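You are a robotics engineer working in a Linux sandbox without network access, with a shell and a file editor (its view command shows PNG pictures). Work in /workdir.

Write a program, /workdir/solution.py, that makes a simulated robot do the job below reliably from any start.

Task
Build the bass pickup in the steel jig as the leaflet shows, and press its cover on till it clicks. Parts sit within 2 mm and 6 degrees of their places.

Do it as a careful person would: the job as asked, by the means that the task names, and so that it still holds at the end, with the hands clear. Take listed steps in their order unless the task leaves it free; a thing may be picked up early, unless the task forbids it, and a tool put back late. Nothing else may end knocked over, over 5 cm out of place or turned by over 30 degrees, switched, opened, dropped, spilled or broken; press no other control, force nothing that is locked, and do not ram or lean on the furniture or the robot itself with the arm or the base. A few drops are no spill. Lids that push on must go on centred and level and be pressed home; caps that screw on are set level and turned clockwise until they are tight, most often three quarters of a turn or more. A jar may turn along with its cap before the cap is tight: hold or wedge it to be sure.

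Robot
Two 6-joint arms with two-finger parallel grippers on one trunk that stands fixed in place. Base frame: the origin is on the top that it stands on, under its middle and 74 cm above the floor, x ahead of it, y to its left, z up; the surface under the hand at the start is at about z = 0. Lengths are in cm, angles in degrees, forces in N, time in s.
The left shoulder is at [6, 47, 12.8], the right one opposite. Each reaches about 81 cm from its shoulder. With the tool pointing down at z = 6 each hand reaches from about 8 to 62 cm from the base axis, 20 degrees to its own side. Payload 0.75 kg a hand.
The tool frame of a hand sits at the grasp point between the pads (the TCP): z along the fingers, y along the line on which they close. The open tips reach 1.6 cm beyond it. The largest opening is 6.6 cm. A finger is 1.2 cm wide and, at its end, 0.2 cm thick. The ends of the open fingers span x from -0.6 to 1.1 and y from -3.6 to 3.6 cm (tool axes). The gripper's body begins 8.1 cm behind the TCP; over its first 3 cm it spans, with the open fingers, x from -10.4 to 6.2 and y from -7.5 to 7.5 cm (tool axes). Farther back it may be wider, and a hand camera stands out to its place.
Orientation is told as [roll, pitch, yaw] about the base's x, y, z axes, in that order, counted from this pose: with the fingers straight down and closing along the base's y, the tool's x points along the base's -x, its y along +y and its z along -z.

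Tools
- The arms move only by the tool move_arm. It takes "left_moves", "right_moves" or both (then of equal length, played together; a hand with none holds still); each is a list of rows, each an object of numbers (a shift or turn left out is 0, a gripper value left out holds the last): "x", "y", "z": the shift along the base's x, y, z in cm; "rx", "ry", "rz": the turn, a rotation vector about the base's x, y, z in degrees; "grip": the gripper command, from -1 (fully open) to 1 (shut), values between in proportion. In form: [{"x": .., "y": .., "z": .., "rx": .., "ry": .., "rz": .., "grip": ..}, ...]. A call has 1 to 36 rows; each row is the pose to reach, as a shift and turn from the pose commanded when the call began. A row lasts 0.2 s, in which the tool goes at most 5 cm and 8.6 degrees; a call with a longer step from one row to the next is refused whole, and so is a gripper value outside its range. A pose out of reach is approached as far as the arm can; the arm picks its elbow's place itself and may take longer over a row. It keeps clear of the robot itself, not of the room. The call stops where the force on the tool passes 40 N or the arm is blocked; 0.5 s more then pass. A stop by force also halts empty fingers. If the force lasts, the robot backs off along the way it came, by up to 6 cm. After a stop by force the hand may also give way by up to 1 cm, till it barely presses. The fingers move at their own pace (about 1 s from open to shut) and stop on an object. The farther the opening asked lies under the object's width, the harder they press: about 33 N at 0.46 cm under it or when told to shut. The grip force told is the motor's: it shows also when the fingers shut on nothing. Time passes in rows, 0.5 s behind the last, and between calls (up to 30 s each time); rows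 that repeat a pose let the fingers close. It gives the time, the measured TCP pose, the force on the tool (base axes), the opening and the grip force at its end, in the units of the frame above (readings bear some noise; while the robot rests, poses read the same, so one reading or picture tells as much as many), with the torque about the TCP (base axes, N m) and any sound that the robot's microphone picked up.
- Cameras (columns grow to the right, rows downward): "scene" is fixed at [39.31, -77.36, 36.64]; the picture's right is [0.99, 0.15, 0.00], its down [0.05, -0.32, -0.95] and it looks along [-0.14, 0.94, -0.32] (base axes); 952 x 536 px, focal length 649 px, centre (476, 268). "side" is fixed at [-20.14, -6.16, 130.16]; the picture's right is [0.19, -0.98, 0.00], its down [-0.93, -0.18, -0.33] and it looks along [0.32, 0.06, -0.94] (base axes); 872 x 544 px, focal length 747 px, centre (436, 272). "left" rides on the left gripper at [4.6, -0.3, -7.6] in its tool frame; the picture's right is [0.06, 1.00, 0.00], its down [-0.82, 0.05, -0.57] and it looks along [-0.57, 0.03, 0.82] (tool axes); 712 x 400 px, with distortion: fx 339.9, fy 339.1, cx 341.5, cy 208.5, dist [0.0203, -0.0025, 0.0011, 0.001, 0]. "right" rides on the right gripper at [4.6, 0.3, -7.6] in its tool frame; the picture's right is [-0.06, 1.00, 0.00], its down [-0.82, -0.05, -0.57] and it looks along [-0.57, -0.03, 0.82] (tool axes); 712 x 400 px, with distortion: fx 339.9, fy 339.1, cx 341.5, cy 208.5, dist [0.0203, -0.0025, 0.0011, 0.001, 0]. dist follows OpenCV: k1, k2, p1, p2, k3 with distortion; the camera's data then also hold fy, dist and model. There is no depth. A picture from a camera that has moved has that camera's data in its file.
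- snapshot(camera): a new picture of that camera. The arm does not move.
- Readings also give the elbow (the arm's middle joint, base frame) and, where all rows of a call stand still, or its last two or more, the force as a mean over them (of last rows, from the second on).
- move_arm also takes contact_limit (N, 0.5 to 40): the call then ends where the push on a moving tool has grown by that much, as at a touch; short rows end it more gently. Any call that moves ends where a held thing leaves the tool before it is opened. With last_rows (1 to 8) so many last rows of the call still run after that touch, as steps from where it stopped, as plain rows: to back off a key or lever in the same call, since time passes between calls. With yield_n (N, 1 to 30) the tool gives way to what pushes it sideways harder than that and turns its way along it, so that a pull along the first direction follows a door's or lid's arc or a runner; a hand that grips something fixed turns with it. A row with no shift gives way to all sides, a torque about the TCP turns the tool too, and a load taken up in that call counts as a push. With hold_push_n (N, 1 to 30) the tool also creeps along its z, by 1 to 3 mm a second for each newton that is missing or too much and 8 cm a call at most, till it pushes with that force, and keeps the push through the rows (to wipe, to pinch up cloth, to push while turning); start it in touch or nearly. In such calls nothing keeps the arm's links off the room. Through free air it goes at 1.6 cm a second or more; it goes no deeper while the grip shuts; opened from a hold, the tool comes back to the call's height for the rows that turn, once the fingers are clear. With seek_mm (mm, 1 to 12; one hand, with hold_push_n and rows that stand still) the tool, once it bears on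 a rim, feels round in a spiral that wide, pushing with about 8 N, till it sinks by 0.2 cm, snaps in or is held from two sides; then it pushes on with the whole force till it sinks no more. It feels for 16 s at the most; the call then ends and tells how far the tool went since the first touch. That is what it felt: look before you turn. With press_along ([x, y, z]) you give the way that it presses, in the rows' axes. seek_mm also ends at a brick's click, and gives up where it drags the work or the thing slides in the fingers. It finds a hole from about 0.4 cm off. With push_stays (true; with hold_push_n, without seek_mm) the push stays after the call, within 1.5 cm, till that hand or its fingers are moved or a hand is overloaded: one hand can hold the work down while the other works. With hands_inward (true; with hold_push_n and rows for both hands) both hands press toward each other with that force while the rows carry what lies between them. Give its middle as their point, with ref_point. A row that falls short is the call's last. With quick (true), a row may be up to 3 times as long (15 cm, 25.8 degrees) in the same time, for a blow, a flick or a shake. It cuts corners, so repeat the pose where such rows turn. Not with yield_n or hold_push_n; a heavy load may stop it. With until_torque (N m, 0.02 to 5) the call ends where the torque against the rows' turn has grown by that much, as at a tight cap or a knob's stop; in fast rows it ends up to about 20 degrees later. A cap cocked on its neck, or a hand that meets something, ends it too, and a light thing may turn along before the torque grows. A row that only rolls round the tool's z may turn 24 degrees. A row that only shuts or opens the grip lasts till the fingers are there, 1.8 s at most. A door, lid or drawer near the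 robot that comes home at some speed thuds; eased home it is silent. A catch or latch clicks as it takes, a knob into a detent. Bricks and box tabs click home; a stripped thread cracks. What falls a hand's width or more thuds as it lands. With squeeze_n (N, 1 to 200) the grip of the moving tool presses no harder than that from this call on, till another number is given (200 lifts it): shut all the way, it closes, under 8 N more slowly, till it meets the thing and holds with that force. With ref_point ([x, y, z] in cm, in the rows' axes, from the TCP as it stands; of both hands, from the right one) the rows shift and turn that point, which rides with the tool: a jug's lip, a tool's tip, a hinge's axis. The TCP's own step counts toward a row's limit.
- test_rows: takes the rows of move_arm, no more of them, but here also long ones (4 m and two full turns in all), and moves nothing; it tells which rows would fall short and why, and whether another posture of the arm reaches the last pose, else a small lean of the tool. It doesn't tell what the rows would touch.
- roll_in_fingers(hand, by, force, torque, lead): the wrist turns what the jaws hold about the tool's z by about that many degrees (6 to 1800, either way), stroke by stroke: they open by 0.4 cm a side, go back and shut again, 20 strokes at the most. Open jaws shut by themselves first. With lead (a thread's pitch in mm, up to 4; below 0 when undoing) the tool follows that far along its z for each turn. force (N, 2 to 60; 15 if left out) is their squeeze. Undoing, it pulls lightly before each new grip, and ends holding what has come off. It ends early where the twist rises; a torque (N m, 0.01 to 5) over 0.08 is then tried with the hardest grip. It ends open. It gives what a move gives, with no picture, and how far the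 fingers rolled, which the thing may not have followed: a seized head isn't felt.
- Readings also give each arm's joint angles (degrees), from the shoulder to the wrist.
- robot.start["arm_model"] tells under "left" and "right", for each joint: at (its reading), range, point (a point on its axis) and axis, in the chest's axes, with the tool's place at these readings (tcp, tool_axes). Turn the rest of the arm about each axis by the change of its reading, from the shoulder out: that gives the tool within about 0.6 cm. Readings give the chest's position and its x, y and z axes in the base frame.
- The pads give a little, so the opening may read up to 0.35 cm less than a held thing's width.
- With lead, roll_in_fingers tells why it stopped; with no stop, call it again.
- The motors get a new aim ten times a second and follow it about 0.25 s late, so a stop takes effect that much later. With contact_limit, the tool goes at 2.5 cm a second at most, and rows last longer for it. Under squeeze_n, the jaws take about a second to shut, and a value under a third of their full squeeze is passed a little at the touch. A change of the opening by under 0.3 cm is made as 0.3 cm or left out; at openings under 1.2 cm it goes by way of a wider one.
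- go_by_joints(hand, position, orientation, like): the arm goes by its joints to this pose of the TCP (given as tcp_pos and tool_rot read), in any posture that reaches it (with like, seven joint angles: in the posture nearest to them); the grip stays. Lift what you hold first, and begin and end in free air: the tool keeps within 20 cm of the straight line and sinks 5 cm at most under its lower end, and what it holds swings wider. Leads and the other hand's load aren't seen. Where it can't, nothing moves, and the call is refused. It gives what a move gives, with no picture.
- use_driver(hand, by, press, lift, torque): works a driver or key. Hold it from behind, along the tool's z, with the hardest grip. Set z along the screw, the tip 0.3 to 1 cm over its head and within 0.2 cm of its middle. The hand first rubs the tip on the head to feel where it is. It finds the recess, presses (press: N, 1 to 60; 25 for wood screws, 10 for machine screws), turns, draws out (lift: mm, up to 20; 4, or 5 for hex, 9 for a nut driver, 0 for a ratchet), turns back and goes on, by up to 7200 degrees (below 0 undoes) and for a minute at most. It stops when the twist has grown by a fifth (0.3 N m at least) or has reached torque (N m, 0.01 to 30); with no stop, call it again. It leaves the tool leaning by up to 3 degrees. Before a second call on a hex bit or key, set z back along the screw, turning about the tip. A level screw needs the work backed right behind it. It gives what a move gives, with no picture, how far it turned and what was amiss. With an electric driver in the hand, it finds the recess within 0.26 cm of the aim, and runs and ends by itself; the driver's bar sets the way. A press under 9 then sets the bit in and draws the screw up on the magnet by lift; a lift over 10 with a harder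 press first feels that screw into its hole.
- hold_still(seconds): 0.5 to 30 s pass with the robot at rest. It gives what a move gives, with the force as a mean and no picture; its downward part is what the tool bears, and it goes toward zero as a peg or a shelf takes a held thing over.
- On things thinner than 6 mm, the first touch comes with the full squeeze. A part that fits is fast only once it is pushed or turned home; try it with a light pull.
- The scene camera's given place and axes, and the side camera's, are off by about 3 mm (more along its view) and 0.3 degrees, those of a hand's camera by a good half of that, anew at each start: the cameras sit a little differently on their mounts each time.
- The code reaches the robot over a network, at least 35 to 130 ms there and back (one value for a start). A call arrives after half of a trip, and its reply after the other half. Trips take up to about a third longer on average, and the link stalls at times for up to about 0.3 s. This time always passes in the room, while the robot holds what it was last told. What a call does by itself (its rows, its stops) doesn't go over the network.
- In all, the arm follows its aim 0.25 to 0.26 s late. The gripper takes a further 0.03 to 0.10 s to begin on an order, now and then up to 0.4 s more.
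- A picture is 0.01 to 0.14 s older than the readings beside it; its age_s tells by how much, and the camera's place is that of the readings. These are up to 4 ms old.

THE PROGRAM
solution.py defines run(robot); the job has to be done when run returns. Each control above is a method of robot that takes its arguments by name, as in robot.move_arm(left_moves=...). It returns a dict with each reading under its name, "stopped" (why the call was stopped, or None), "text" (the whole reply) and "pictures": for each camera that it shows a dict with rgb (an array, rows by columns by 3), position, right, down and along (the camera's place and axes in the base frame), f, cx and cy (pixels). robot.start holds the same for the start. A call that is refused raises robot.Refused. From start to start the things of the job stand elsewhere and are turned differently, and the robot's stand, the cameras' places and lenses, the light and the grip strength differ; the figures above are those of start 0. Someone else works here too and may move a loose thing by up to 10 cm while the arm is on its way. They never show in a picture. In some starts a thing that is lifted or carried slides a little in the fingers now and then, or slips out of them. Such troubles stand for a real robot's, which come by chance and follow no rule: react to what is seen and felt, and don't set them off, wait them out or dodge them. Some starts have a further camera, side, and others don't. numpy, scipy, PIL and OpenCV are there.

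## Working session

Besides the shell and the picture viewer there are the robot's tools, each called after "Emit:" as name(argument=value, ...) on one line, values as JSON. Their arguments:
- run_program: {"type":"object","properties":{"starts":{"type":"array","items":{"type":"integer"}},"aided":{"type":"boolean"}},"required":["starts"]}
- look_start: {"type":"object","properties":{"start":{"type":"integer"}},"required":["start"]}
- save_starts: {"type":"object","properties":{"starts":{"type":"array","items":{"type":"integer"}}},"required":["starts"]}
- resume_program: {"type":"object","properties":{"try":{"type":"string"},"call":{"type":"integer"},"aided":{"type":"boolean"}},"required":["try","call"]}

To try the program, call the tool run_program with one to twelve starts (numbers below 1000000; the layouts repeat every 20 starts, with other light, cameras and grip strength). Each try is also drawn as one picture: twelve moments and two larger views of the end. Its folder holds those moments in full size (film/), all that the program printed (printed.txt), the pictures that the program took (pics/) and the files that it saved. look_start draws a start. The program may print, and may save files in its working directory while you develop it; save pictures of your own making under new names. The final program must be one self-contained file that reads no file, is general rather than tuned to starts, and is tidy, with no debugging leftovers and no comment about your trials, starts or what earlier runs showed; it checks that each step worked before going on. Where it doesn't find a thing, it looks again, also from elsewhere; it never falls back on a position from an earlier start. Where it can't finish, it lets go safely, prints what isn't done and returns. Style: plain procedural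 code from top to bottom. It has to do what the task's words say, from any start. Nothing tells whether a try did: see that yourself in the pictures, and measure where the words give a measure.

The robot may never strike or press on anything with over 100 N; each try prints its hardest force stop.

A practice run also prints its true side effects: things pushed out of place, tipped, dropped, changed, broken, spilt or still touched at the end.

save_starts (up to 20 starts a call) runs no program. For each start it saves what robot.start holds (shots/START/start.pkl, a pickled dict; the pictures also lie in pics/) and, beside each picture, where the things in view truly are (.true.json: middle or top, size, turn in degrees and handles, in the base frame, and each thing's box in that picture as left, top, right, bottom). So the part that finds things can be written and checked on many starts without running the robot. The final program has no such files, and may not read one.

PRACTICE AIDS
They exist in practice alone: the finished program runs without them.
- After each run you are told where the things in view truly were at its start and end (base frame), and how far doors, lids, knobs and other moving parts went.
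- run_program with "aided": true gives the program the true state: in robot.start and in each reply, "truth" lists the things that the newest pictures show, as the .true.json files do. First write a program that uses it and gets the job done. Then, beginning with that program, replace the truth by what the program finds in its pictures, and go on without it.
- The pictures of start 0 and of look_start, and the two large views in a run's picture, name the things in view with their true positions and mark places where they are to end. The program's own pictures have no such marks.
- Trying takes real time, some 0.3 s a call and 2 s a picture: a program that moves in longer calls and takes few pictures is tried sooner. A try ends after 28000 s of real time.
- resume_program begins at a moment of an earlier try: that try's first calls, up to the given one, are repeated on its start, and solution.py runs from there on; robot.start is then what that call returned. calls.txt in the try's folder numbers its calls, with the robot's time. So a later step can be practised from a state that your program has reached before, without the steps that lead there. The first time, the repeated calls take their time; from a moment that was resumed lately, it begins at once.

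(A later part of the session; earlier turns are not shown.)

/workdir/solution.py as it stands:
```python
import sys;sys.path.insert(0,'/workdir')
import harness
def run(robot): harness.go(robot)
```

```bash
cd /workdir; sed -n 1010,1380p prog.py
```

```text
    return False


# ---------------------------------------------------------------- planning

GRIP_DEPTH = {"plate": 0.45, "bar": 0.36, "coil": 0.4, "upright coil": 0.8, "upturned coil": 0.8, "pole": 0.55,
              "lying pole": 0.72, "cover": 0.9}
# The places along a part at which it may be pinched, with the cost of each.
GRIP_SPOTS = {"plate": {-4.0: 0, 4.0: 0.5}, "bar": {0.0: 0, -0.8: 0.8, 0.8: 0.8},
              "coil": {-1.0: 0, 0.5: 0.2, -2.5: 0.5, 2.5: 0.9}, "upright coil": {0.0: 0, -2.0: 0.3, 2.0: 0.3},
              "upturned coil": {3.5: 0, 0.0: 0.1, -2.0: 0.3}, "pole": {0.0: 0},
              "lying pole": {0.0: 0, -0.3: 0.2, 0.3: 0.2, -0.55: 0.5, 0.55: 0.5},
              "cover": {-3.2: 0, -1.0: 1.0, 1.0: 1.2, 3.2: 1.2}}
GAP_TO_TAKE, GAP_TO_LET_GO = 1.1, 0.5
# A part that has to be raised on its end is taken at this spot, with the hand leaning far over.
RAISING_SPOT, RAISING_PITCH = {"lying pole": 0.0, "upturned coil": 3.5}, 36
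PITCHES = {"pole": [*range(-16, 33, 8), 36, 40], "lying pole": [-40, -32, -24, -12, 0, 12, 24, RAISING_PITCH],
           "upturned coil": [-24, -12, 0, 12, 24, RAISING_PITCH]}
# A lying pole may be taken askew, since the shutting fingers turn it square to them.
SKEWS = {"lying pole": [0, -15, 15, -30, 30]}
DETOUR = 4
POCKET_FLOOR = 1.75


def work_pose():
    """The frame of the work: the jig's, but for how the base plate sits in the play of its pocket."""
    return jig_pose() @ state["offset"]


def seat_of(kind, number):
    """Where a part belongs, in the frame of the work."""
    x, y, z = {"plate": (0, 0, 0), "bar": (0, ROWS[number % 2], FLOOR), "coil": (0, ROWS[number % 2], LEDGE + 0.1),
               "pole": (HOLES[number % 4], ROWS[number // 4], LEDGE), "cover": (0, 0, 0.25)}[kind]
    return shift(x, y, POCKET_FLOOR + z)


def gripper_points(opening):
    """Points on the fingers, and on the rest of the gripper, in the tool frame."""
    up, across, outer, side = grid([0, 0.4, 0.8, 1.3, 2, 3, 4.5], [0, 0.5, 1], [0, 1], [1, -1])
    fingers = np.c_[(1 - across) * (TIP_BACK[0] - 0.42 * up) + across * (TIP_FRONT[0] + 0.2 * up),
                    side * (opening / 2 + outer * (0.22 + 0.42 * up)), 1.6 - up]
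    corners = ((2.9, opening / 2 + 3.2, -4), (-2.5, opening / 2 + 3.2, -4), (3, 7.5, -8.1), (-4.3, 7.5, -8.1),
               (-7, 5, -8.6), (-10.5, 4, -9.1), (-11.4, 4, -11.8), (5.3, 2.5, -7.4), (6.2, 2.5, -8.7),
               (4, 3, -23), (-4, 3, -23))
    return fingers, np.array([(x, y, z) for x, half, z in corners for y in np.linspace(-half, half, int(half) + 1)])


def obstacles(skip=None):
    """Everything on the table but one thing, as poses with boxes."""
    boxes = [(pose, block(0, 0, *half - 0.25, -1, BOARD)) for pose, half in state["boards"]]
    if "jig" in state:
        boxes.append((jig_pose(), block(0, 0, 7.2, 4.5, -1, 2)))
    posed = [(thing["kind"], thing["pose"]) for thing in state["things"] if thing is not skip]
    for kind, pose in posed + [(kind, work_pose() @ seat_of(kind, number)) for kind, number in state["built"]]:
        boxes += [(pose, box) for box in MODELS[kind]["blocks"]]
    return boxes


def before_leaflet(points):
    return (state["leaflet"][0] + LEAFLET_LEAN * points[..., 2] - points[..., 0]) / np.hypot(1, LEAFLET_LEAN)


def room_at(points, skip=None, reach=2):
    """How far points are from the things on the table, as far as that is within reach."""
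    beside = np.maximum(state["leaflet"][1] - points[..., 1], points[..., 1] - state["leaflet"][2])
    room = np.minimum(np.maximum(before_leaflet(points), beside) - 0.5, np.hypot(points[..., 0], points[..., 1]) - 5.5)
    low, high = points.reshape(-1, 3).min(0), points.reshape(-1, 3).max(0)
    for pose, box in obstacles(skip):
        corners = apply(pose, block_corners(np.array(box)))
        if np.all(corners.min(0) < high + reach) and np.all(corners.max(0) > low - reach):
            local = apply(invert(pose), points)
            room = np.minimum(room, np.maximum(box[:3] - local, local - box[3:]).max(-1))
    return room


def room_around(tools, opening, skip=None):
    """How much free room the gripper has at each of some poses."""
    fingers, rest = gripper_points(opening)
    points = apply(tools, np.vstack([fingers, rest]))
    room = np.minimum(points[..., 2], room_at(points, skip))
    return np.minimum(room[..., :len(fingers)].min(-1), room[..., len(fingers):].min(-1) - 0.7)


def room_at_foot(hand, q, opening):
    """How far the gripper stays from the zone round its arm's foot that the robot keeps clear."""
    room, folded = np.full(len(q), np.inf), q[:, 2] > 132
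    points = apply(forward(hand, q[folded]), np.vstack(gripper_points(opening)))
    radius, height = np.hypot(points[..., 0] - 6, points[..., 1] - 47 * SIDE[hand]), points[..., 2]
    room[folded] = np.minimum(np.maximum(radius - 10.8, height - 8.4), np.maximum(radius - 4.3, height - 15)).min(-1)
    return room


def posture_cost(hand, tools, opening=WIDEST):
    """Grows as the arm nears its limits at a pose or just above it, and is endless beyond them."""
    cost = 0
    for lift in (0, 2.5):
        q = joints_for(hand, shift(z=lift) @ tools)
        room = (np.minimum(q - JOINT_LOW, JOINT_HIGH - q) / [2.5, 8, 28, 20, 8, 10])
        at_foot = (room_at_foot(hand, q * (room.min(-1, keepdims=True) > 0), opening) + 0.3) / 2.2
        strain = (np.clip(1 - np.c_[room, at_foot], 0, 1) ** 2) @ [1, 1, 1, 1, 1, 1, 4]
        cost = cost + np.where((room.min(-1) > 0) & (at_foot > 0), strain, np.inf)
        for refused in arms[hand]["refused"]:
            cost = cost + 3 * np.exp(-np.square((q - refused) / [8, 10, 10, 20, 12, 30]).sum(-1))
    return cost


def crowding_cost(room):
    return np.where(room > 0.06, np.clip(1 - room / 0.7, 0, 1) ** 2 * 2, np.inf)


def spins(kind):
    return np.arange(0, 360, 15 if kind == "pole" else 180)


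def grasp_pose(kind, spin, spot, pitch, roll, skew=0):
    """The tool's pose in the frame of the part that it pinches."""
    height = (SIZE[kind][2] - GRIP_DEPTH[kind]
              + 0.35 * (abs(np.sin(np.radians(pitch))) - SIZE[kind][1] * abs(np.sin(np.radians(roll)))))
    hand = turn(2, skew) @ turn(0, roll) @ turn(1, pitch) @ TOOL_DOWN @ shift(*-PINCH)
    return turn(2, spin) @ shift(spot, 0, height) @ hand


def plan_placing(hand, kind, grasp, seat, skip=None):
    """The cost of the best way to bring a held part to its seat, and the turn of the part about the seat for it."""
    spin, lean = grid(spins(kind), [0] if kind == "pole" else [0, 2.5, 5])
    level = shift(*-seat[:3, 3]) @ seat
    turns = invert(level) @ turn(1, lean) @ level @ turn(2, spin)
    tools = seat @ turns @ grasp
    room = room_around(shift(z=0.7) @ tools, SIZE[kind][1] + GAP_TO_LET_GO, skip)
    cost = posture_cost(hand, tools) + 0.3 * crowding_cost(room) + (lean / 3.5) ** 2
    if kind == "pole":
        cost += 0.4 * (tools[:, :3, 1] @ seat[:3, 0]) ** 2
    return cost.min(), turns[cost.argmin()]


def ways_to_hold(kind, seat, skip=None):
    """For each hand, spot and pitch: the cost of holding a part so, and that of bringing it to its seat so."""
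    ways = {}
    for hand in SIDE:
        for spot, cost in GRIP_SPOTS[kind].items():
            for pitch in PITCHES.get(kind, range(-32, 33, 8)):
                holding = cost + ((pitch - (8 if kind == "pole" else 2)) / 26) ** 2
                if kind in NEEDED:
                    placing = plan_placing(hand, kind, grasp_pose(kind, 0, spot, pitch, 0), seat, skip)[0]
                    ways[hand, spot, pitch] = holding, placing
                elif pitch != RAISING_PITCH or spot == RAISING_SPOT[kind]:
                    ways[hand, spot, pitch] = -1.5 if pitch == RAISING_PITCH else holding, 0
    return ways


def plan_grasp(thing, seat, keep=None):
    """The best hand, grasp and opening for taking a thing. A kept plan is left only for a much better one.

    A grasp that does not get the part to its seat costs the detour of putting it down and taking it anew.
    """
    kind, plans = thing["kind"], []
    ways = ways_to_hold(kind, seat, thing)
    detour = min(placing for _, placing in ways.values()) + DETOUR
    openings = np.minimum(SIZE[kind][1] + np.array([GAP_TO_TAKE, 0.6, 0]), WIDEST)
    for hand in SIDE:
        options = np.array([(*way[1:], holding + min(placing, detour))
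                            for way, (holding, placing) in ways.items() if way[0] == hand])
        rolls = [0] if "pole" in kind else range(-20, 21, 5)
        spin, option, roll, skew = grid(spins(kind), range(len(options)), rolls, SKEWS.get(kind, [0]))
        spot, pitch, cost = options[option].T
        grasps = grasp_pose(kind, spin, spot, pitch, roll, skew)
        tools = thing["pose"] @ grasps
        wide, narrow, shut = (room_around(tools, opening, thing) for opening in openings)
        crowding = np.array([crowding_cost(np.minimum(wide, shut)), crowding_cost(np.minimum(narrow, shut)) + 1.5])
        cost = (cost + (roll / 6.5) ** 2 + abs(skew) / 6 + crowding.min(0) + posture_cost(hand, tools, openings[0])
                + 0.4 * (hand != state["working"]) + 0.5 * (tools[:, 1, 3] * SIDE[hand] < -20))
        if keep and keep[0] == hand:
            cost -= 0.8 * np.exp(-(np.linalg.norm(to_twist(invert(keep[1]) @ tools)[:, 3:], axis=1) / 0.25) ** 2)
        best = cost.argmin()
        plans.append((cost[best], hand, grasps[best], openings[crowding[:, best].argmin()]))
    cost, *plan = min(plans, key=lambda plan: plan[0])
    if not np.isfinite(cost):
        raise Trouble("neither hand can take the %s where it lies" % kind)
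    return plan


def holding_cost(kind, hand, tools):
    """The cost of having a hand at each of some poses by a part on the table."""
    cost = np.where(tools[:, 1, 3] * SIDE[hand] > -18, posture_cost(hand, tools), np.inf)
    near = np.isfinite(cost)
    if near.any():
        cost[near] += crowding_cost(room_around(shift(z=0.3) @ tools[near], SIZE[kind][1] + GAP_TO_TAKE) - 0.3)
    return cost


def clear_place(hand, kind, grasp, later=None):
    """The best pose on the bare table for a held part, if it is to be taken again with a later hand and grasp.

    That grasp has to work even if the part turns a little as it is let go. Places that were tried are shunned.
    """
    x, y, yaw = grid(np.arange(9, 50, 2.0), np.arange(-40, 44, 2.0), np.arange(0, 360, 30))
    poses, here = shift(x, y) @ turn(2, yaw), tool_now(hand)
    underside = np.stack(grid(np.linspace(-0.5, 0.5, 7), [-0.5, 0, 0.5], [0]), 1) * SIZE[kind]
    room = room_at(apply(poses, underside), reach=99).min(-1)
    cost = np.clip(1 - room / 4, 0, 1) + np.hypot(x - here[0, 3], y - here[1, 3]) / 30
    cost += sum(0.8 * (np.hypot(x - place[0], y - place[1]) < 3) for place in state["tried"])
    poses, cost = (values[on_table(x, y) & (room > 1.3)] for values in (poses, cost))
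    cost += holding_cost(kind, hand, poses @ grasp)
    poses, cost = (values[np.isfinite(cost)] for values in (poses, cost))
    if not len(cost):
        raise Trouble("there is no room to put the %s down" % kind)
    if later:
        taking = [holding_cost(kind, later[0], poses @ spin @ later[1]) for spin in turn(2, [-6, 6, 174, 186])]
        cost += np.minimum(np.maximum(*taking[:2]), np.maximum(*taking[2:])).clip(0, 12)
    return poses[cost.argmin()]


def raised(tools, points):
    """The poses lifted until the gripper and its load pass over the table's things and clear of the leaflet."""
    tops = [apply(pose, block_corners(np.array(box)))[:, 2].max() for pose, box in obstacles()]
    points = apply(tools, points)
    lift = np.maximum(max(tops + [3.4]) + 1 - points[..., 2],
                      (1.2 - before_leaflet(points)) * np.hypot(1, LEAFLET_LEAN) / LEAFLET_LEAN)
    return shift(z=np.clip(lift.max(-1), 0, 22)) @ tools


def within_limits(q):
    return np.clip(q, JOINT_LOW, JOINT_HIGH)


def steps_up(low, high):
    """The poses on the way from a low pose up to a high one."""
    rise = (high - low)[:3, 3]
    return [shift(*rise * share) @ low for share in (0.15, 0.5, 0.85) if rise[2] > 0.5]


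def route(hand, goal, opening=None, load=None):
    """The joint readings that lift the tool, take it across and lower it to a pose."""
    points = np.vstack(gripper_points(max(opening or 0, read_opening(hand))) + (() if load is None else (load,)))
    start = tool_now(hand)
    ends = within_limits(joints_for(hand, raised(np.array([start, goal]), points)))
    length = np.linalg.norm(to_twist(invert(start) @ goal)[:3])
    count = int(max(length / 3.8, abs(ends[1] - ends[0]).max() / 6)) + 2
    across = raised(tool_pose(hand, np.linspace(*ends, count + 1)), points)
    poses = [*steps_up(start, across[0]), *across, *steps_up(goal, across[-1])[::-1], goal]
    return within_limits(joints_for(hand, np.array(poses)))


def travel(hand, goal, opening=None, load=None):
    """Takes the tool to a pose. On a way that leads close by the arm's foot, the fingers open only at the end."""
    path = route(hand, goal, opening, load)
    late = opening and opening > read_opening(hand) + 0.3 and room_at_foot(hand, path, opening).min() < 1
    follow(hand, path, None if late else opening, learn=0.3)
    if late:
        set_opening(hand, opening)


def viewpoint(x, y, z, pitch, yaw=0):
    return shift(x, y, z) @ turn(2, yaw) @ turn(1, pitch) @ TOOL_DOWN


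def park(hand):
    travel(hand, viewpoint(20, 41 * SIDE[hand], 22, 20))


def take_turn(hand):
    """Makes room for one hand by parking the other."""
    if state["working"] != hand:
        park(state["working"])
    state["working"] = hand


# ---------------------------------------------------------------- looking around

LANES = {"left": (36, 23, 10), "right": (-30, -18, -6)}


def sweep(hand, rows, aside=0):
    """Takes pictures of one side of the table from some rows of viewpoints."""
    take_turn(hand)
    views, lanes = [], LANES[hand]
    for x in rows:
        for y in lanes:
            travel(hand, viewpoint(x, y + aside * SIDE[hand], 20, 30 if x < 20 else 25), WIDEST)
            views.append(look(hand))
        lanes = lanes[::-1]
    return views


def looking_at(x, y, z, distance, pitch, yaw):
    """The tool's pose at which its camera has a point at some distance, just over the fingertips in its picture."""
    return viewpoint(x, y, z, pitch, yaw) @ shift(0.34 * distance - 4.6, 0, 7.6 - 0.94 * distance)


def study_jig(hand):
    """Looks at the jig from several sides, which tells the errors of this arm."""
    take_turn(hand)
    pitch, swing, x, y = grid([-20, -5, 10, 25], [0, -20, 20], [-2, 0, 2], [-3, 0, 3])
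    for yaw, distance, liked in ((0, 21, 25), (90, 17, 10), (130, 20, -5), (-90, 17, -5), (-45, 19, 10)):
        tools = looking_at(state["jig"][0] + x, state["jig"][1] + y, 2, distance, pitch, yaw * SIDE[hand] + swing)
        cost = (posture_cost(hand, tools) + ((pitch - liked) / 25) ** 2 + (swing / 30) ** 2 + (np.hypot(x, y) / 4) ** 2
                + np.where(room_around(tools, WIDEST) > 2.5, 0, np.inf))
        if np.isfinite(cost.min()):
            travel(hand, tools[cost.argmin()], WIDEST)
            sight_jig(look(hand))
    if len(arms[hand]["jig sightings"]) < 2 or not arms[hand]["finger sightings"]:
        raise Trouble("the %s camera cannot make out the jig and its own fingers" % hand)


def survey():
    """Finds the jig, calibrates both arms on it and maps the table."""
    for hand in SIDE:
        first = make_view(hand, state["robot"].start["pictures"][hand])
        park(hand)
        sight_fingers([first, look(hand)])
    views = []
    for aside in (0, -6):
        for hand in SIDE:
            views += sweep(hand, (14 - aside, 30), aside)
            sight_fingers(views[-6:])
            for view in views[-6:]:
                sight_jig(view)
        if "jig" in state:
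            break
    else:
        raise Trouble("the jig is nowhere to be seen")
    map_table(views)
    for hand in ("right", "left"):
        take_turn(hand)
        if state["leaflet"][0] > 44:
            views += sweep(hand, (min(state["leaflet"][0] - 8, 46),))
        study_jig(hand)
    map_table(views)
    notice(views)


def look_at(x, y, height, liked=25):
    """Looks down on a place with the tool's pitch near a liked one, at first sight from nearly over it."""
    pitch, yaw, back, aside = grid([25, 10, -5], [0, -35, 35], [0, -4, -8, 4], [0, -4, 4])
    tools = shift(x + back, y + aside) @ turn(2, yaw) @ viewpoint(-0.45 * (25 - pitch) - 2, 0, height, pitch)
    cost = (((liked - pitch) / 25) ** 2 + (yaw / 70) ** 2 + (back / 5) ** 2 + (aside / 5) ** 2
            + np.where(room_around(tools, WIDEST) > 2, 0, np.inf))
    costs = {hand: cost + posture_cost(hand, tools) + 1.5 * (hand != state["working"])
             + np.where(tools[:, 1, 3] * SIDE[hand] > -22, 0, np.inf) for hand in SIDE}
    hand = min(costs, key=lambda hand: costs[hand].min())
    if not np.isfinite(costs[hand].min()):
        return []
    take_turn(hand)
    travel(hand, tools[costs[hand].argmin()], WIDEST)
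    return [look(hand)]


def look_about(point):
    """Looks for things that have come to lie near a place."""
    notice([view for aside in (-6, 6) for view in look_at(point[0], point[1] + aside, 16)])


def search(kind, attempt):
    """Looks over the table again, from new places, until another part of this kind shows."""
    known, side = len(loose(kind)), -1 if kind in ("pole", "cover") else 1
    rows = np.arange(4 * attempt, min(state["leaflet"][0] + 3, 56), 12)
    for lane in (1, 2, 3, 0, -1, -2, -3):
        for x in rows:
            notice(look_at(x, state["jig"][1] + side * (11 * lane + 4 * (attempt % 3 - 1)), 15))
            if len(loose(kind)) > known:
                return
        rows = rows[::-1]


# ---------------------------------------------------------------- taking and putting down

def outline(kind, pose):
    return apply(pose, block_corners(np.array(block(0, 0, SIZE[kind][0] / 2, SIZE[kind][1] / 2, 0, SIZE[kind][2]))))


def held_outline():
```

```bash
cd /workdir; sed -n 1380,1720p prog.py
```

```text
def held_outline():
    """The corners of the held part in the tool frame."""
    _, kind, grasp = state["held"]
    return outline(kind, invert(grasp))


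def holds(hand, kind):
    return -0.45 < read_opening(hand) - SIZE[kind][1] < 0.3


def turned_about(pose, pivot, axis, angles):
    return pose @ shift(*pivot) @ turn(axis, np.array(angles)) @ shift(*-np.array(pivot))


def ring_light(view, pose, rings):
    """The brightness along some circles (height, radius) round a pose's axis, wherever all of them show."""
    pixels = project(view, apply(pose, np.array([edge_circle(0, 0, *ring, 24)[:, :3] for ring in rings])))
    light = cv2.remap(view["image"], pixels.astype(np.float32), None, cv2.INTER_LINEAR).mean(2)
    return light[:, is_free(view, pixels).all(0)]


def shows_underside(view, pose):
    """Whether a coil lies upside down. Its pole holes are chamfered on its top, its pin holes on its underside."""
    top, chamfers = (0, 0, 1.3), []
    pose = max((fit(view, MODELS["upturned coil"], guess, [0.2, 0.2, 0.3, 0.1, 0.1, 0.05], top, (4, 3, 2, 2))
                for guess in turned_about(pose, top, 0, (0, -10, 10))), key=merit)["pose"]
    for holes, radius in ((HOLES, 0.56), (PINS, 0.26)):
        rings = [(1.3, radius), (1.3, radius + 0.12)]
        rim, face = np.log(np.hstack([ring_light(view, pose @ shift(x), rings) for x in holes]) + 10)
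        chamfers.append(abs(rim - face).sum() / (len(rim) + 1))
    return chamfers[0] < 0.52 * chamfers[1]


def find_near(view, kind, expected):
    """The fit of a part close to an expected pose in the camera's frame, or None."""
    if "pole" in kind:
        spotted = spot_poles(view, (camera_pose(view) @ expected)[2, 3])
        return next((match for seen, match in spotted
                     if seen == kind and np.linalg.norm((match["pose"] - expected)[:3, 3]) < 1.6), None)
    top, lean, flat_coil = (0, 0, SIZE[kind][2]), 0.02 if kind == "bar" else 0.1, SIZE[kind] == SIZE["coil"]
    poses = turned_about(expected, top, 0, (0, -15, 15, -30, 30) if flat_coil else (0,))
    match = locate(view, MODELS[kind], poses, [0.5, 0.5, 0.35, lean, lean, 0.08],
                   int(300 / expected[2, 3]), 2 * len(poses), top)
    on_edge = flat_coil and colour_shares(view, kind, match["pose"], "copper")[0] > 0.1
    return match if is_borne_out(match, kind, 0.55, 0.3) and not on_edge else None


def see_again(view, thing):
    """Finds a loose thing again in a close view. Returns how far it is from where it was taken to be."""
    kind, camera, before = thing["kind"], camera_pose(view), middle_of(thing)
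    match = find_near(view, kind, invert(camera) @ thing["pose"])
    if match is None:
        return np.inf
    if kind == "coil" and shows_underside(view, match["pose"]):
        thing["kind"] = "upturned coil"
        return see_again(view, thing)
    update(thing, camera @ match["pose"], spread_of(kind, match))
    return np.linalg.norm(middle_of(thing) - before)


def rest_on_level(thing):
    """A rounded part's height is hard to see, but it rests either on the table or on a board."""
    height, spread = thing["pose"][2, 3], thing["spread"]
    if thing["kind"] in ROUNDED and height < BOARD + 0.6:
        gain = spread[:3, 2] / (spread[2, 2] + 0.1 ** 2)
        thing["pose"] = thing["pose"] @ shift(*gain * ((BOARD if height > BOARD / 2 else 0) - height))


def approach(thing, seat):
    """Goes to a thing and looks at it from closer and closer. Returns the hand, grasp and opening for it."""
    kept, sure = None, False
    for _ in range(7):
        hand, grasp, opening = plan_grasp(thing, seat, kept)
        tool = thing["pose"] @ grasp
        near = kept and kept[0] == hand and np.linalg.norm(to_twist(invert(kept[1]) @ tool) * [1, 1, 1, 5, 5, 5]) < 2.5
        if near and sure:
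            return hand, grasp, opening
        cramped = room_at_foot(hand, joints_for(hand, tool[None]), WIDEST)[0] < 1
        if near:
            glide(hand, thing["pose"] @ shift(z=1.8) @ grasp, opening if cramped else max(opening, 3.4))
        else:
            take_turn(hand)
            if cramped:
                set_opening(hand, opening)
            camera_low = tool[2, 0] < -0.35
            travel(hand, shift(z=3.5 if camera_low else 6) @ tool, opening if cramped else WIDEST)
        view = look(hand)
        change = see_again(view, thing)
        if change > 2:
            break
        if near:
            rest_on_level(thing)
        else:
            notice([view], skip=thing)
        kept, sure = (hand, tool), near and change < 0.4
    forget(thing)
    arms[hand]["refused"].append(read_joints(hand))
    look_for_lost(part_of(thing["kind"]), middle_of(thing))
    raise Trouble("the %s is not where it was" % thing["kind"])


def pick_up(thing, seat):
    """Takes a thing. What is held is noted as the hand, the kind of part and the tool's pose in its frame."""
    hand, grasp, opening = approach(thing, seat)
    kind = thing["kind"]
    set_opening(hand, opening, 2)
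    glide(hand, thing["pose"] @ shift(z=0.7) @ grasp)
    dip(hand, thing["pose"] @ grasp)
    settle(hand, thing["pose"] @ grasp, PINCH, 0.12, 0.12, 3)
    reached = turn(2, np.degrees(np.arctan2(grasp[0, 1], grasp[1, 1]))) @ invert(thing["pose"]) @ tool_now(hand)
    spot, _, height = apply(reached, [PINCH])[0]
    forget(thing)
    state["held"] = hand, kind, viewpoint(spot, 0, height, np.degrees(np.arcsin(reached[2, 0]))) @ shift(*-PINCH)
    set_opening(hand, 0)
    if not holds(hand, kind):
        raise Trouble("the fingers missed the %s" % kind)


def let_go(gap):
    hand, kind, _ = state.pop("held")
    set_opening(hand, min(max(SIZE[kind][1], read_opening(hand)) + gap, WIDEST))
    tool = tool_now(hand)
    glide(hand, tool @ shift(z=-3.5) if kind == "upright coil" else shift(z=3.5) @ tool)


def put_down(later=None):
    """Sets what is held on a clear patch of the table, where it can be taken with a later hand and grasp."""
    hand, kind, grasp = state["held"]
    grasp = shift(z=max(0.15 - apply(grasp, gripper_points(SIZE[kind][1])[0])[:, 2].min(), 0)) @ grasp
    place = clear_place(hand, kind, grasp, later)
    state["tried"].append(place[:2, 3])
    travel(hand, shift(z=1.2) @ place @ grasp, load=held_outline())
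    glide(hand, shift(z=-0.05) @ place @ grasp, pace=0.35)
    settle(hand, place @ grasp, invert(grasp)[:3, 3], 0.3, 0.12)
    if not holds(hand, kind):
        raise Trouble("the %s slipped out of the fingers" % kind)
    let_go(0.8)
    state["things"].append({"kind": kind, "pose": place, "spread": np.diag([0.4, 0.4, 0.1, 0.02, 0.02, 0.1]) ** 2,
                            "merit": 1})


def set_right():
    """Puts down a part that was taken the wrong way up, so that it comes to rest the right way up.

    A pole is stood on its end. A coil is set down at a slant, on an edge or an end, and falls flat.
    If the hand could not lean far enough to raise the part, it is laid where the hand can.
    """
    hand, kind, grasp = state["held"]
    if kind in RAISING_SPOT and np.degrees(np.arcsin(-grasp[0, 2])) < RAISING_PITCH - 6:
        return put_down((hand, grasp_pose(kind, 0, RAISING_SPOT[kind], RAISING_PITCH, 0)))
    righting = {"lying pole": shift(z=0.9) @ turn(1, -90) @ shift(z=-0.475),
                "upright coil": shift(y=-1.1) @ turn(0, -45) @ shift(y=-0.65),
                "upturned coil": shift(x=4.5) @ turn(1, -112) @ shift(4.5, 0, -1.3)}
    state["held"] = hand, kind, righting[kind] @ grasp
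    put_down()
    state["things"][-1]["kind"] = part_of(kind)


def choose(kind, seat):
    """The surest loose part of this kind that a hand can take, if any. One that lies on the jig has to go first."""
    things = [thing for thing in loose(kind) if "astray" in thing] or loose(kind)
    for thing in sorted(things, key=lambda thing: (thing["kind"] != kind, -thing["merit"])):
        try:
            plan_grasp(thing, seat)
            return thing
        except Trouble as trouble:
            print(trouble)
            for other in state["things"]:
                if kind not in other["kind"] and np.linalg.norm(middle_of(other) - middle_of(thing)) < 6:
                    forget(other)
    return None


# ---------------------------------------------------------------- seeing the work

PLAY = shift(*grid([-0.12, 0, 0.12], [-0.12, 0, 0.12]))


def moved_model(shape, pose):
    edges = shape["edges"]
    corners = [apply(pose, block_corners(box)) for box in shape["blocks"]]
    return model([np.c_[apply(pose, edges[:, :3]), edges[:, 3:6] @ pose[:3, :3].T, edges[:, 6:]]],
                 [[*points.min(0), *points.max(0)] for points in corners])


def work_model(names):
    """The edges of the jig or of built parts in the frame of the work, hidden by all that stands there."""
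    shapes = {step: moved_model(MODELS[step[0]], seat_of(*step)) for step in state["built"]}
    shapes["jig"] = moved_model(MODELS["jig"], invert(state["offset"]))
    edges = np.vstack([shapes[name]["edges"] for name in names])
    return model([edges[edges[:, 2] > 1.95]], np.vstack([shape["blocks"] for shape in shapes.values()]), PLAY)


def is_clear(match):
    return match["count"] > 20 and match["share"] > 0.5


def note_offset(change, share=1.0):
    """Notes that the base plate sits a little differently in the jig than was thought."""
    pose = state["offset"] @ from_twist(to_twist(change) * share)
    state["offset"] = shift(*np.clip(pose[:2, 3], -0.17, 0.17)) @ turn(2, np.clip(heading(pose), -2, 2))


def see_work(view, kind, seat, held=None):
    """The work's pose in the camera's frame, going by the part that bears a seat. The seat's own part is left out."""
    expected, built = invert(camera_pose(view)) @ work_pose(), state["built"]
    view = without(view, [outline(kind, expected @ seat if held is None else held)], 5)
    shape, doubt = work_model(["jig"] + built), np.array([0.2, 0.2, 0.1, 0.006, 0.006, 0.01])
    whole = track(view, shape, [expected], doubt, 14)
    if not is_clear(whole):
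        whole = max(whole, locate(view, shape, [expected], 3 * doubt, 44), key=merit)
    if whole["share"] < 0.35 or whole["count"] < 15 or np.linalg.norm((whole["pose"] - expected)[:3, 3]) > 1:
        raise Trouble("the work in the jig cannot be made out")
    if not built:
        return whole["pose"]
    shape, doubt = work_model(built), [0.1, 0.1, 0.02, 0.002, 0.002, 0.012]
    parts = unslipped(view, shape, fit(view, shape, whole["pose"], doubt, reaches=(3, 2, 2)), doubt)
    if not is_clear(parts):
        return whole["pose"]
    jig = fit(view, work_model(["jig"]), whole["pose"], doubt)
    if is_clear(jig):
        note_offset(invert(jig["pose"]) @ parts["pose"], 0.5)
    bearers = [("coil", int(seat[1, 3] < 0))] if kind == "pole" else [step for step in built if step[0] != "bar"]
    bearer = fit(view, work_model(bearers), parts["pose"], [0.04, 0.04, 0.01, 0.001, 0.001, 0.006], reaches=(3, 2, 2))
    return (bearer if is_clear(bearer) else parts)["pose"]


def screened(view, kind, seat):
    """The view with its camera's pose in the frame of the work, and with the blocks there that hide edges."""
    return dict(view, screen=(invert(see_work(view, kind, seat)), work_model(["jig"])["blocks"]))


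def see_seated(view, kind, seat):
    """The pose of a part at or near its seat, in the seat's frame, or None if it does not show there."""
    view, top = screened(view, kind, seat), (0, 0, SIZE[kind][2])
    expected = invert(view["screen"][0]) @ seat
    level = fit(view, MODELS[kind], expected, [0.08, 0.08, 0.03, 0.005, 0.005, 0.015], top)
    match = track(view, MODELS[kind], [expected], [0.3, 0.3, 0.3, 0.06, 0.06, 0.06], 20, top)
    if merit(level) > 0.9 * merit(match):
        match = level
    return invert(expected) @ match["pose"] if match["share"] > 0.55 else None


def see_astray(views, kind, seats):
    """The pose in the work's frame of a part on the jig that is not yet built in, fitted to several views at once."""
    cameras, top = [view["screen"][0] for view in views], (0, 0, SIZE[kind][2])
    guesses = seats + [camera @ shift(*step * unit(match["pose"][:3, 3])) @ match["pose"]
                       for view, camera in zip(views, cameras) for level in (1, 2.5)
                       for match in spot_parts(view, kind, level) for step in np.arange(-1.5, 1.6, 0.5)]
    built = [apply(seat_of(*step), [top]) for step in state["built"] if step[0] == kind]
    others = [(view, invert(camera) @ cameras[0]) for view, camera in zip(views, cameras)][1:]
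    doubt = [0.4, 0.4, 0.4, 0.15, 0.15, 0.1]
    fits = [fit(views[0], MODELS[kind], invert(cameras[0]) @ guess, doubt, top, others=others)
            for guess in guesses if over_jig((work_pose() @ guess)[:3, 3], 2.5)]
    for match in sorted(fits, key=lambda match: -merit(match)):
        pose = cameras[0] @ match["pose"]
        coloured = [colour_shares(view, kind, invert(camera) @ pose)[0] for view, camera in zip(views, cameras)]
        if is_borne_out(match, kind, 0.6, 0.28 * len(views)) and np.median(coloured) > 0.6 \
                and all(np.linalg.norm(apply(pose, [top]) - other) > 0.8 for other in built):
            return pose
    return None


def sits_well(kind, error):
    """Whether every end of a part is close to where it belongs."""
    ends = np.array([[x, y, 2] for x, y in ((1, 0), (-1, 0), (0, 1), (0, -1))]) * SIZE[kind] / 2
    miss = apply(error, ends) - ends
    sideways, upward = {"coil": (0.3, 0.42), "cover": (0.3, 0.55)}.get(kind, (0.2, 0.22))
    return abs(miss[:, :2]).max() < sideways and miss[:, 2].max() < upward


def holds_pole(view, seat):
    """Whether a hole in a coil shows the end of a pole with a dark gap all round it. None if it is hidden."""
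    rings = [(1.8, 0.12), (1.8, 0.28), (1.4, 0.85)] + [(1.7, radius) for radius in np.arange(0.4, 0.7, 0.04)]
    light = ring_light(view, see_work(view, "pole", seat) @ seat, rings)
    if light.shape[1] < 17:
        return None
    end, coil, gap = np.percentile(light[:2], 30), np.median(light[2]), np.sort(light[3:].min(0))[-2]
    return bool(end > 0.85 * coil and gap < max(1.2 * coil, (coil + end) / 2))


def note_built(kind, number, error):
    if kind == "plate":
        note_offset(error)
    state["built"].append((kind, number))


def follow_jig(view):
    """Notes the jig's new place if a view shows that it has been pushed aside."""
    x, y, yaw = grid([0, -3, 3], [0, -3, 3], [0, -5, 5, -10, 10, -16, 16])
    guesses = invert(camera_pose(view)) @ work_pose() @ shift(x, y) @ turn(2, yaw)
    match = track(view, work_model(["jig"]), guesses, [1, 1, 0.2, 0.01, 0.01, 0.1], 36)
    pose = camera_pose(view) @ match["pose"] @ invert(state["offset"])
    if is_borne_out(match, "jig", 0.6, 0.5) and np.linalg.norm((pose - jig_pose())[:2] * [5, 5, 0, 1]) > 0.5:
        state["jig"] = np.array([*pose[:2, 3], heading(pose)])


def look_at_jig(aside, height, liked=25):
    views = look_at(state["jig"][0], state["jig"][1] + aside, height, liked)
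    for view in views:
        follow_jig(view)
    return views


def review_poles():
    """Looks down on the work and, where two views agree, corrects the list of built poles."""
    doubted = [("pole", number) for number in range(NEEDED["pole"])]
    for aside in (-2, 2):
        views = look_at_jig(aside, 11)
        doubted = [step for step in doubted for view in views
                   if holds_pole(view, seat_of(*step)) == (step not in state["built"])]
        if not doubted:
            return
    state["built"] = [step for step in STEPS if (step in state["built"]) != (step in doubted)]


def look_over_jig(kind):
    """Looks for a part that has come to lie on the jig. It counts as built if it sits well, and else as loose."""
    if kind == "pole":
        return review_poles()
    seats = {number: seat_of(kind, number) for number in range(NEEDED[kind]) if (kind, number) not in state["built"]}
    views = [screened(view, kind, seats[min(seats)]) for aside, liked in ((-4, 25), (4, 25), (0, -5))
             for view in look_at_jig(aside, 14, liked)]
    if not views:
        raise Trouble("neither camera can get over the jig")
    pose = see_astray(views, kind, list(seats.values()))
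    if pose is None and kind == "coil":
        kind, seats = "upright coil", {}
        pose = see_astray(views, kind, [])
    if pose is None:
        return
    pose = pose if pose[0, 0] > 0 else pose @ HALF_TURN
    for number, seat in seats.items():
        if sits_well(kind, invert(seat) @ pose):
            return note_built(kind, number, invert(seat) @ pose)
    thing = {"kind": kind, "pose": work_pose() @ pose, "spread": np.diag([0.1] * 3 + [0.03] * 3) ** 2,
             "merit": 1, "astray": True}
    for twin in loose(kind):
        if covers(thing, middle_of(twin), 0.3):
            forget(twin)
    state["things"].append(thing)
```

```bash
cd /workdir; sed -n 1720,2060p prog.py
```

```text
    state["things"].append(thing)


def look_for_lost(kind, place):
    if over_jig(place, 7):
        look_over_jig(kind)
    look_about(place)


# ---------------------------------------------------------------- building

# The heights over its seat at which a part has to pass something closely.
RIMS = {"plate": [0.25], "bar": [0.38], "coil": [0.75], "pole": [1.4], "cover": [2.2, 0.9]}
STEPS = [(kind, number) for kind in ("plate", "bar", "coil", "pole", "cover") for number in range(NEEDED[kind])]


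def see_pole_top(view, trust=1.0):
    """The fit of the held pole's top, and how far that has moved between the fingers. Trust favours no move."""
    hand, _, grasp = state["held"]
    expected, view = invert(grasp @ camera_mount(hand)), dict(view, free=np.ones_like(view["free"]))
    fits = [fit(view, POLE_TOP, expected @ step, [0.04, 0.02, 0.01, 0.002, 0.002, 0.002], (0, 0, 1.8), (2, 2))
            for step in shift(np.arange(-0.48, 0.49, 0.06))]
    moves = np.array([(invert(expected) @ match["pose"])[0, 3] for match in fits])
    best = np.argmax(np.where(abs(moves) < 0.08, trust, 1) * [merit(match) for match in fits])
    return fits[best], moves[best]


def see_held(view, leeway):
    """Measures anew how the held part sits in the fingers. A pole whose top moved beyond the leeway has pivoted."""
    hand, kind, grasp = state["held"]
    pinch, mount = apply(grasp, [PINCH])[0], camera_mount(hand)
    expected = invert(grasp @ mount)
    if kind == "pole":
        match, moved = see_pole_top(view)
        if abs(moved) > leeway:
            pitches = np.degrees(np.arcsin(np.clip(moved / (1.8 - pinch[2]), -0.6, 0.6))) * np.array([0.7, 1, 1.35])
            slid = fit(view, HELD_POLE, match["pose"], [0.04, 0.02, 0.04, 0.005, 0.01, 0.005], pinch)
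            pivoted = max((fit(view, HELD_POLE, pose, [0.03, 0.02, 0.04, 0.005, 0.08, 0.005], pinch)
                           for pose in turned_about(expected, pinch, 1, pitches)), key=merit)
            match = slid if merit(slid) > 1.15 * merit(pivoted) else pivoted
    else:
        match = track(view, MODELS[kind], turned_about(expected, pinch, 1, (0, -7, 7, -14, 14)),
                      [0.25, 0.05, 0.15, 0.05, 0.06, 0.03], 20, pinch)
        if match["share"] < 0.5:
            match = max(match, locate(view, MODELS[kind], turned_about(expected, pinch, 1, range(-45, 46, 5)),
                                      [0.5, 0.1, 0.5, 0.1, 0.15, 0.05], 30, 8, pinch), key=merit)
    if match["share"] > 0.45 or kind != "pole":
        state["held"] = hand, kind, invert(mount @ match["pose"])
    if match["share"] <= 0.45:
        raise Trouble("the %s cannot be made out in the fingers" % kind)
    if kind != "pole" and np.linalg.norm(outline(kind, match["pose"]) - outline(kind, expected), axis=1).max() > 1.1:
        raise Trouble("the %s has swung round in the fingers" % kind)


def look_at_held(leeway=None):
    """Takes a view of the held part and checks how it is held. A pole is measured only if a leeway is given."""
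    hand, kind, _ = state["held"]
    view = look(hand)
    if not holds(hand, kind):
        raise Trouble("the %s slipped out of the fingers" % kind)
    if kind != "pole" or leeway:
        see_held(view, leeway)
    return view


def take_aim(seat, leeway=None):
    """Looks at the held part and its seat. Returns the seat's pose and the part's miss, sideways and upward.

    Without a leeway, a pole's miss is endless if it has moved in the fingers.
    """
    view = look_at_held(leeway)
    hand, kind, grasp = state["held"]
    part = invert(grasp @ camera_mount(hand))
    aim = see_work(view, kind, seat, part) @ seat
    miss = to_twist(invert(aim) @ part)
    sideways = np.hypot(*miss[:2]) + abs(miss[5]) * max(SIZE[kind][0] - 1, 0) / 2
    if kind == "pole" and not leeway and abs(see_pole_top(view, 1.25)[1]) > 0.08:
        sideways = np.inf
    return camera_pose(view) @ aim, sideways, miss[2]


def release_height(seat):
    """How far over its seat the held part is when the opening fingers just have room."""
    _, kind, grasp = state["held"]
    lifts = np.arange(0, 1.1, 0.04)
    free = room_around(shift(z=lifts) @ work_pose() @ seat @ grasp, SIZE[kind][1] + GAP_TO_LET_GO) > 0.1
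    if not free.any() or lifts[np.argmax(free)] > RIMS[kind][-1] + 0.15:
        raise Trouble("the %s is held so that the fingers have no room" % kind)
    return lifts[np.argmax(free)]


def first_stop(seat):
    """The tool's pose for a first look: over the seat or, for a pole, with the jig's bright steel behind it."""
    hand, kind, grasp = state["held"]
    part = shift(z=RIMS[kind][0] + 1.2) @ seat
    if kind == "pole":
        middle, eye = part[:3, 3] + [0, 0, 0.9], (part @ grasp @ camera_mount(hand))[:3, 3]
        behind = eye + (middle - eye) * (eye[2] - 2) / (eye[2] - middle[2])
        aside = shift(y=np.sign(seat[1, 3]) * 3.5 - behind[1]) @ part
        if reachable(joints_for(hand, work_pose() @ aside @ grasp)):
            part = aside
    return work_pose() @ part @ grasp


def line_up(seat, rim, leeway):
    """Brings the held part to hover over a rim, by what the camera shows. Returns the seat's pose if that works."""
    hand, kind, _ = state["held"]
    aim, sideways, height = take_aim(seat, leeway)
    for step in range(3):
        grasp = state["held"][2]
        hover = shift(z=rim + 0.45) @ aim @ grasp
        if sideways > 0.5:
            glide(hand, shift(z=0.6) @ hover)
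        if sideways > 0.5 or height > rim + 0.65:
            dip(hand, hover, 0.3 * (rim == RIMS[kind][0]))
        else:
            settle(hand, hover, invert(grasp)[:3, 3], 0.06, 0.22)
        aim, sideways, height = take_aim(seat)
        if sideways < 0.13 + 0.03 * step:
            return aim
        if sideways == np.inf:
            break
    glide(hand, shift(z=0.5) @ tool_now(hand))
    return None


def lower(seat, aim, rim, depth):
    """Lowers the held part to a height over its seat. Returns the seat's pose unless it catches on the rim."""
    hand, kind, grasp = state["held"]
    dip(hand, shift(z=depth) @ aim @ grasp)
    tries, play = (2, 0.14) if kind == "pole" else (4, 0.35)
    for step in range(tries + 1):
        aim, sideways, height = take_aim(seat)
        grasp = state["held"][2]
        inside = height < min(rim - 0.27, depth + 0.4) and sideways < 0.22
        would_drop = depth > rim - 0.45 and height < rim + 0.1 and sideways < 0.08 + 0.015 * min(step, 2)
        if inside or would_drop:
            return aim
        if step == tries or sideways > play:
            break
        if kind != "pole" and sideways > 0.08:
            settle(hand, shift(z=height) @ aim @ grasp, invert(grasp)[:3, 3], 0.04, 1, 1)
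        if height > depth + 0.2 and (kind == "pole" or sideways < 0.08 or height > rim + 0.1):
            glide(hand, shift(z=depth - height) @ tool_now(hand), pace=0.3, learn=0)
    glide(hand, shift(z=max(rim + 1.0 - height, 0.3)) @ tool_now(hand), pace=0.6)
    return None


def pass_rim(seat, rim):
    """Lowers the held part past a rim, and a pole on down its hole. Lifts it and aims anew where it catches."""
    hand, kind, _ = state["held"]
    for attempt in range(5):
        if attempt and kind == "pole":
            glide(hand, first_stop(seat))
        aim = line_up(seat, rim, 0.05 if attempt else 0.2)
        lift = release_height(seat)
        if aim is not None:
            aim = lower(seat, aim, rim, max(lift, rim - 0.55))
        if aim is not None and kind == "pole" and lift < rim - 0.7:
            aim = lower(seat, aim, rim, lift)
        if aim is not None:
            return
    raise Trouble("the %s does not go into its seat" % kind)


def bring_near(goal):
    """Carries a long part up to the jig and looks at it there, since one that has swung down would strike the work."""
    hand = state["held"][0]
    path = route(hand, goal, load=held_outline())
    near = [any(over_jig(corner, 2) for corner in corners) for corners in apply(tool_pose(hand, path), held_outline())]
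    follow(hand, path[:max(np.argmax(near), 4)], learn=0.3)
    look_at_held()


def insert(seat):
    """Carries the held part to its seat, lowers it in and lets go."""
    hand, kind, grasp = state["held"]
    seat = seat @ plan_placing(hand, kind, grasp, work_pose() @ seat)[1]
    if kind != "pole":
        bring_near(first_stop(seat))
    travel(hand, first_stop(seat), load=held_outline())
    for rim in RIMS[kind]:
        pass_rim(seat, rim)
    let_go(GAP_TO_LET_GO)


def inspect(kind, number):
    """Checks the part that was just let go. In doubt, the jig is looked over from several sides."""
    hand, seat = state["working"], seat_of(kind, number)
    set_opening(hand, WIDEST)
    view = look(hand)
    error = (np.eye(4) if holds_pole(view, seat) else None) if kind == "pole" else see_seated(view, kind, seat)
    if error is not None and sits_well(kind, error):
        note_built(kind, number, error)
    if (kind, number) not in state["built"] or (kind == "pole" and not missing(kind)):
        look_over_jig(kind)
    if (kind, number) not in state["built"]:
        raise Trouble("the %s does not sit in its seat" % kind)


def free_hand():
    """After some trouble: puts down what is still held and checks the jig's place, or looks for what was lost."""
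    if "held" in state:
        hand, kind, _ = state["held"]
        if holds(hand, kind):
            put_down()
            look_at_jig(0, 16)
        else:
            place = tool_now(hand)[:3, 3]
            let_go(GAP_TO_TAKE)
            look_for_lost(part_of(kind), place)


def steps_left():
    return [step for step in STEPS if step not in state["built"]]


def fit_part(kind, number):
    """Takes a loose part of this kind and puts it in its seat, or first where it is better to take.

    Returns whether there was such a part.
    """
    seat = work_pose() @ seat_of(kind, number)
    thing = choose(kind, seat)
    if thing is None:
        return False
    pick_up(thing, seat)
    ways = ways_to_hold(kind, seat)
    if thing["kind"] != kind:
        set_right()
    elif plan_placing(*state["held"], seat)[0] > min(placing for _, placing in ways.values()) + DETOUR + 1:
        hand, spot, pitch = min(ways, key=lambda way: sum(ways[way]))
        put_down((hand, grasp_pose(kind, 0, spot, pitch, 0)))
    else:
        insert(seat_of(kind, number))
        inspect(kind, number)
    return True


def look_again(kind, attempt):
    """Starts afresh on the parts of a kind: first on the jig, then all over the table."""
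    state["things"] = [thing for thing in state["things"] if kind not in thing["kind"]]
    look_over_jig(kind)
    if missing(kind) and not loose(kind):
        search(kind, attempt)


def build():
    """Fits the parts in their order, and goes on after troubles for as long as the work gains ground."""
    most, rounds, searches = 0, 0, 0
    while rounds < 14:
        try:
            free_hand()
            if not steps_left():
                return
            kind, number = steps_left()[0]
            if not fit_part(kind, number):
                searches += 1
                if searches > 3:
                    return
                look_again(kind, searches)
        except Trouble as trouble:
            print(trouble)
        rounds += 1
        if len(state["built"]) > most:
            most, rounds, searches, state["tried"] = len(state["built"]), 0, 0, []


def press_cover():
    """Presses on the middle of the cover with the shut fingertips. Returns whether it clicked."""
    seat = work_pose() @ seat_of("cover", 0)
    spin, pitch = grid([0, 180, 90, 270], [0, -8, 8, -16, 16, -24, 24])
    presses = shift(z=SIZE["cover"][2]) @ turn(2, spin) @ turn(1, pitch) @ TOOL_DOWN @ shift(*-PINCH)
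    tools = seat @ presses
    cost = (pitch / 12) ** 2 + 0.5 * (spin % 180 > 0) + crowding_cost(room_around(shift(z=1) @ tools, 0))
    costs = {hand: cost + posture_cost(hand, tools) + 0.4 * (hand != state["working"]) for hand in SIDE}
    hand = min(costs, key=lambda hand: costs[hand].min())
    best = costs[hand].argmin()
    take_turn(hand)
    for force in (22, 26, 30):
        travel(hand, shift(z=3) @ tools[best], WIDEST)
        view = look(hand)
        cover = track(view, MODELS["cover"], [invert(camera_pose(view)) @ seat], [0.3, 0.3, 0.3, 0.03, 0.03, 0.03], 20)
        set_opening(hand, 0)
        glide(hand, shift(z=0.1) @ camera_pose(view) @ cover["pose"] @ presses[best], pace=0.6)
        state["reply"] = state["robot"].move_arm(**{hand + "_moves": [{"z": 0}] * 20}, hold_push_n=force)
        sound = str(state["reply"].get("heard"))
        back_off(hand)
        if "snap" in sound or "click" in sound:
            return True
    return False


def withdraw():
    """Leaves the hands empty and clear of the work."""
    for _ in range(4):
        try:
            free_hand()
            park(state["working"])
            return
        except (Trouble, state["robot"].Refused) as trouble:
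            print(trouble)


def run(robot):
    wake(robot)
    clicked = False
    try:
        survey()
        build()
        clicked = not steps_left() and press_cover()
    except (Trouble, robot.Refused) as trouble:
        print(trouble)
    withdraw()
    if clicked:
        print("The pickup is built and its cover has clicked home.")
    else:
        left = ["fitting %s %d" % (kind, number + 1) for kind, number in steps_left()]
        print("Not done:", ", ".join(left + ["pressing the cover home"]))
```

```bash
cd /workdir; cp -r parts parts_c16; cp prog.py final_v3.py; cp prog.py solution.py; grep -n "open(\|truth\|import " solution.py; python3 -c "import ast;ast.parse(open('solution.py').read())"; python3 -m pyflakes solution.py 2>&1 | head
```

```text
6:import cv2
7:import numpy as np
8:from scipy.spatial.transform import Rotation
python3.13: No module named pyflakes
```

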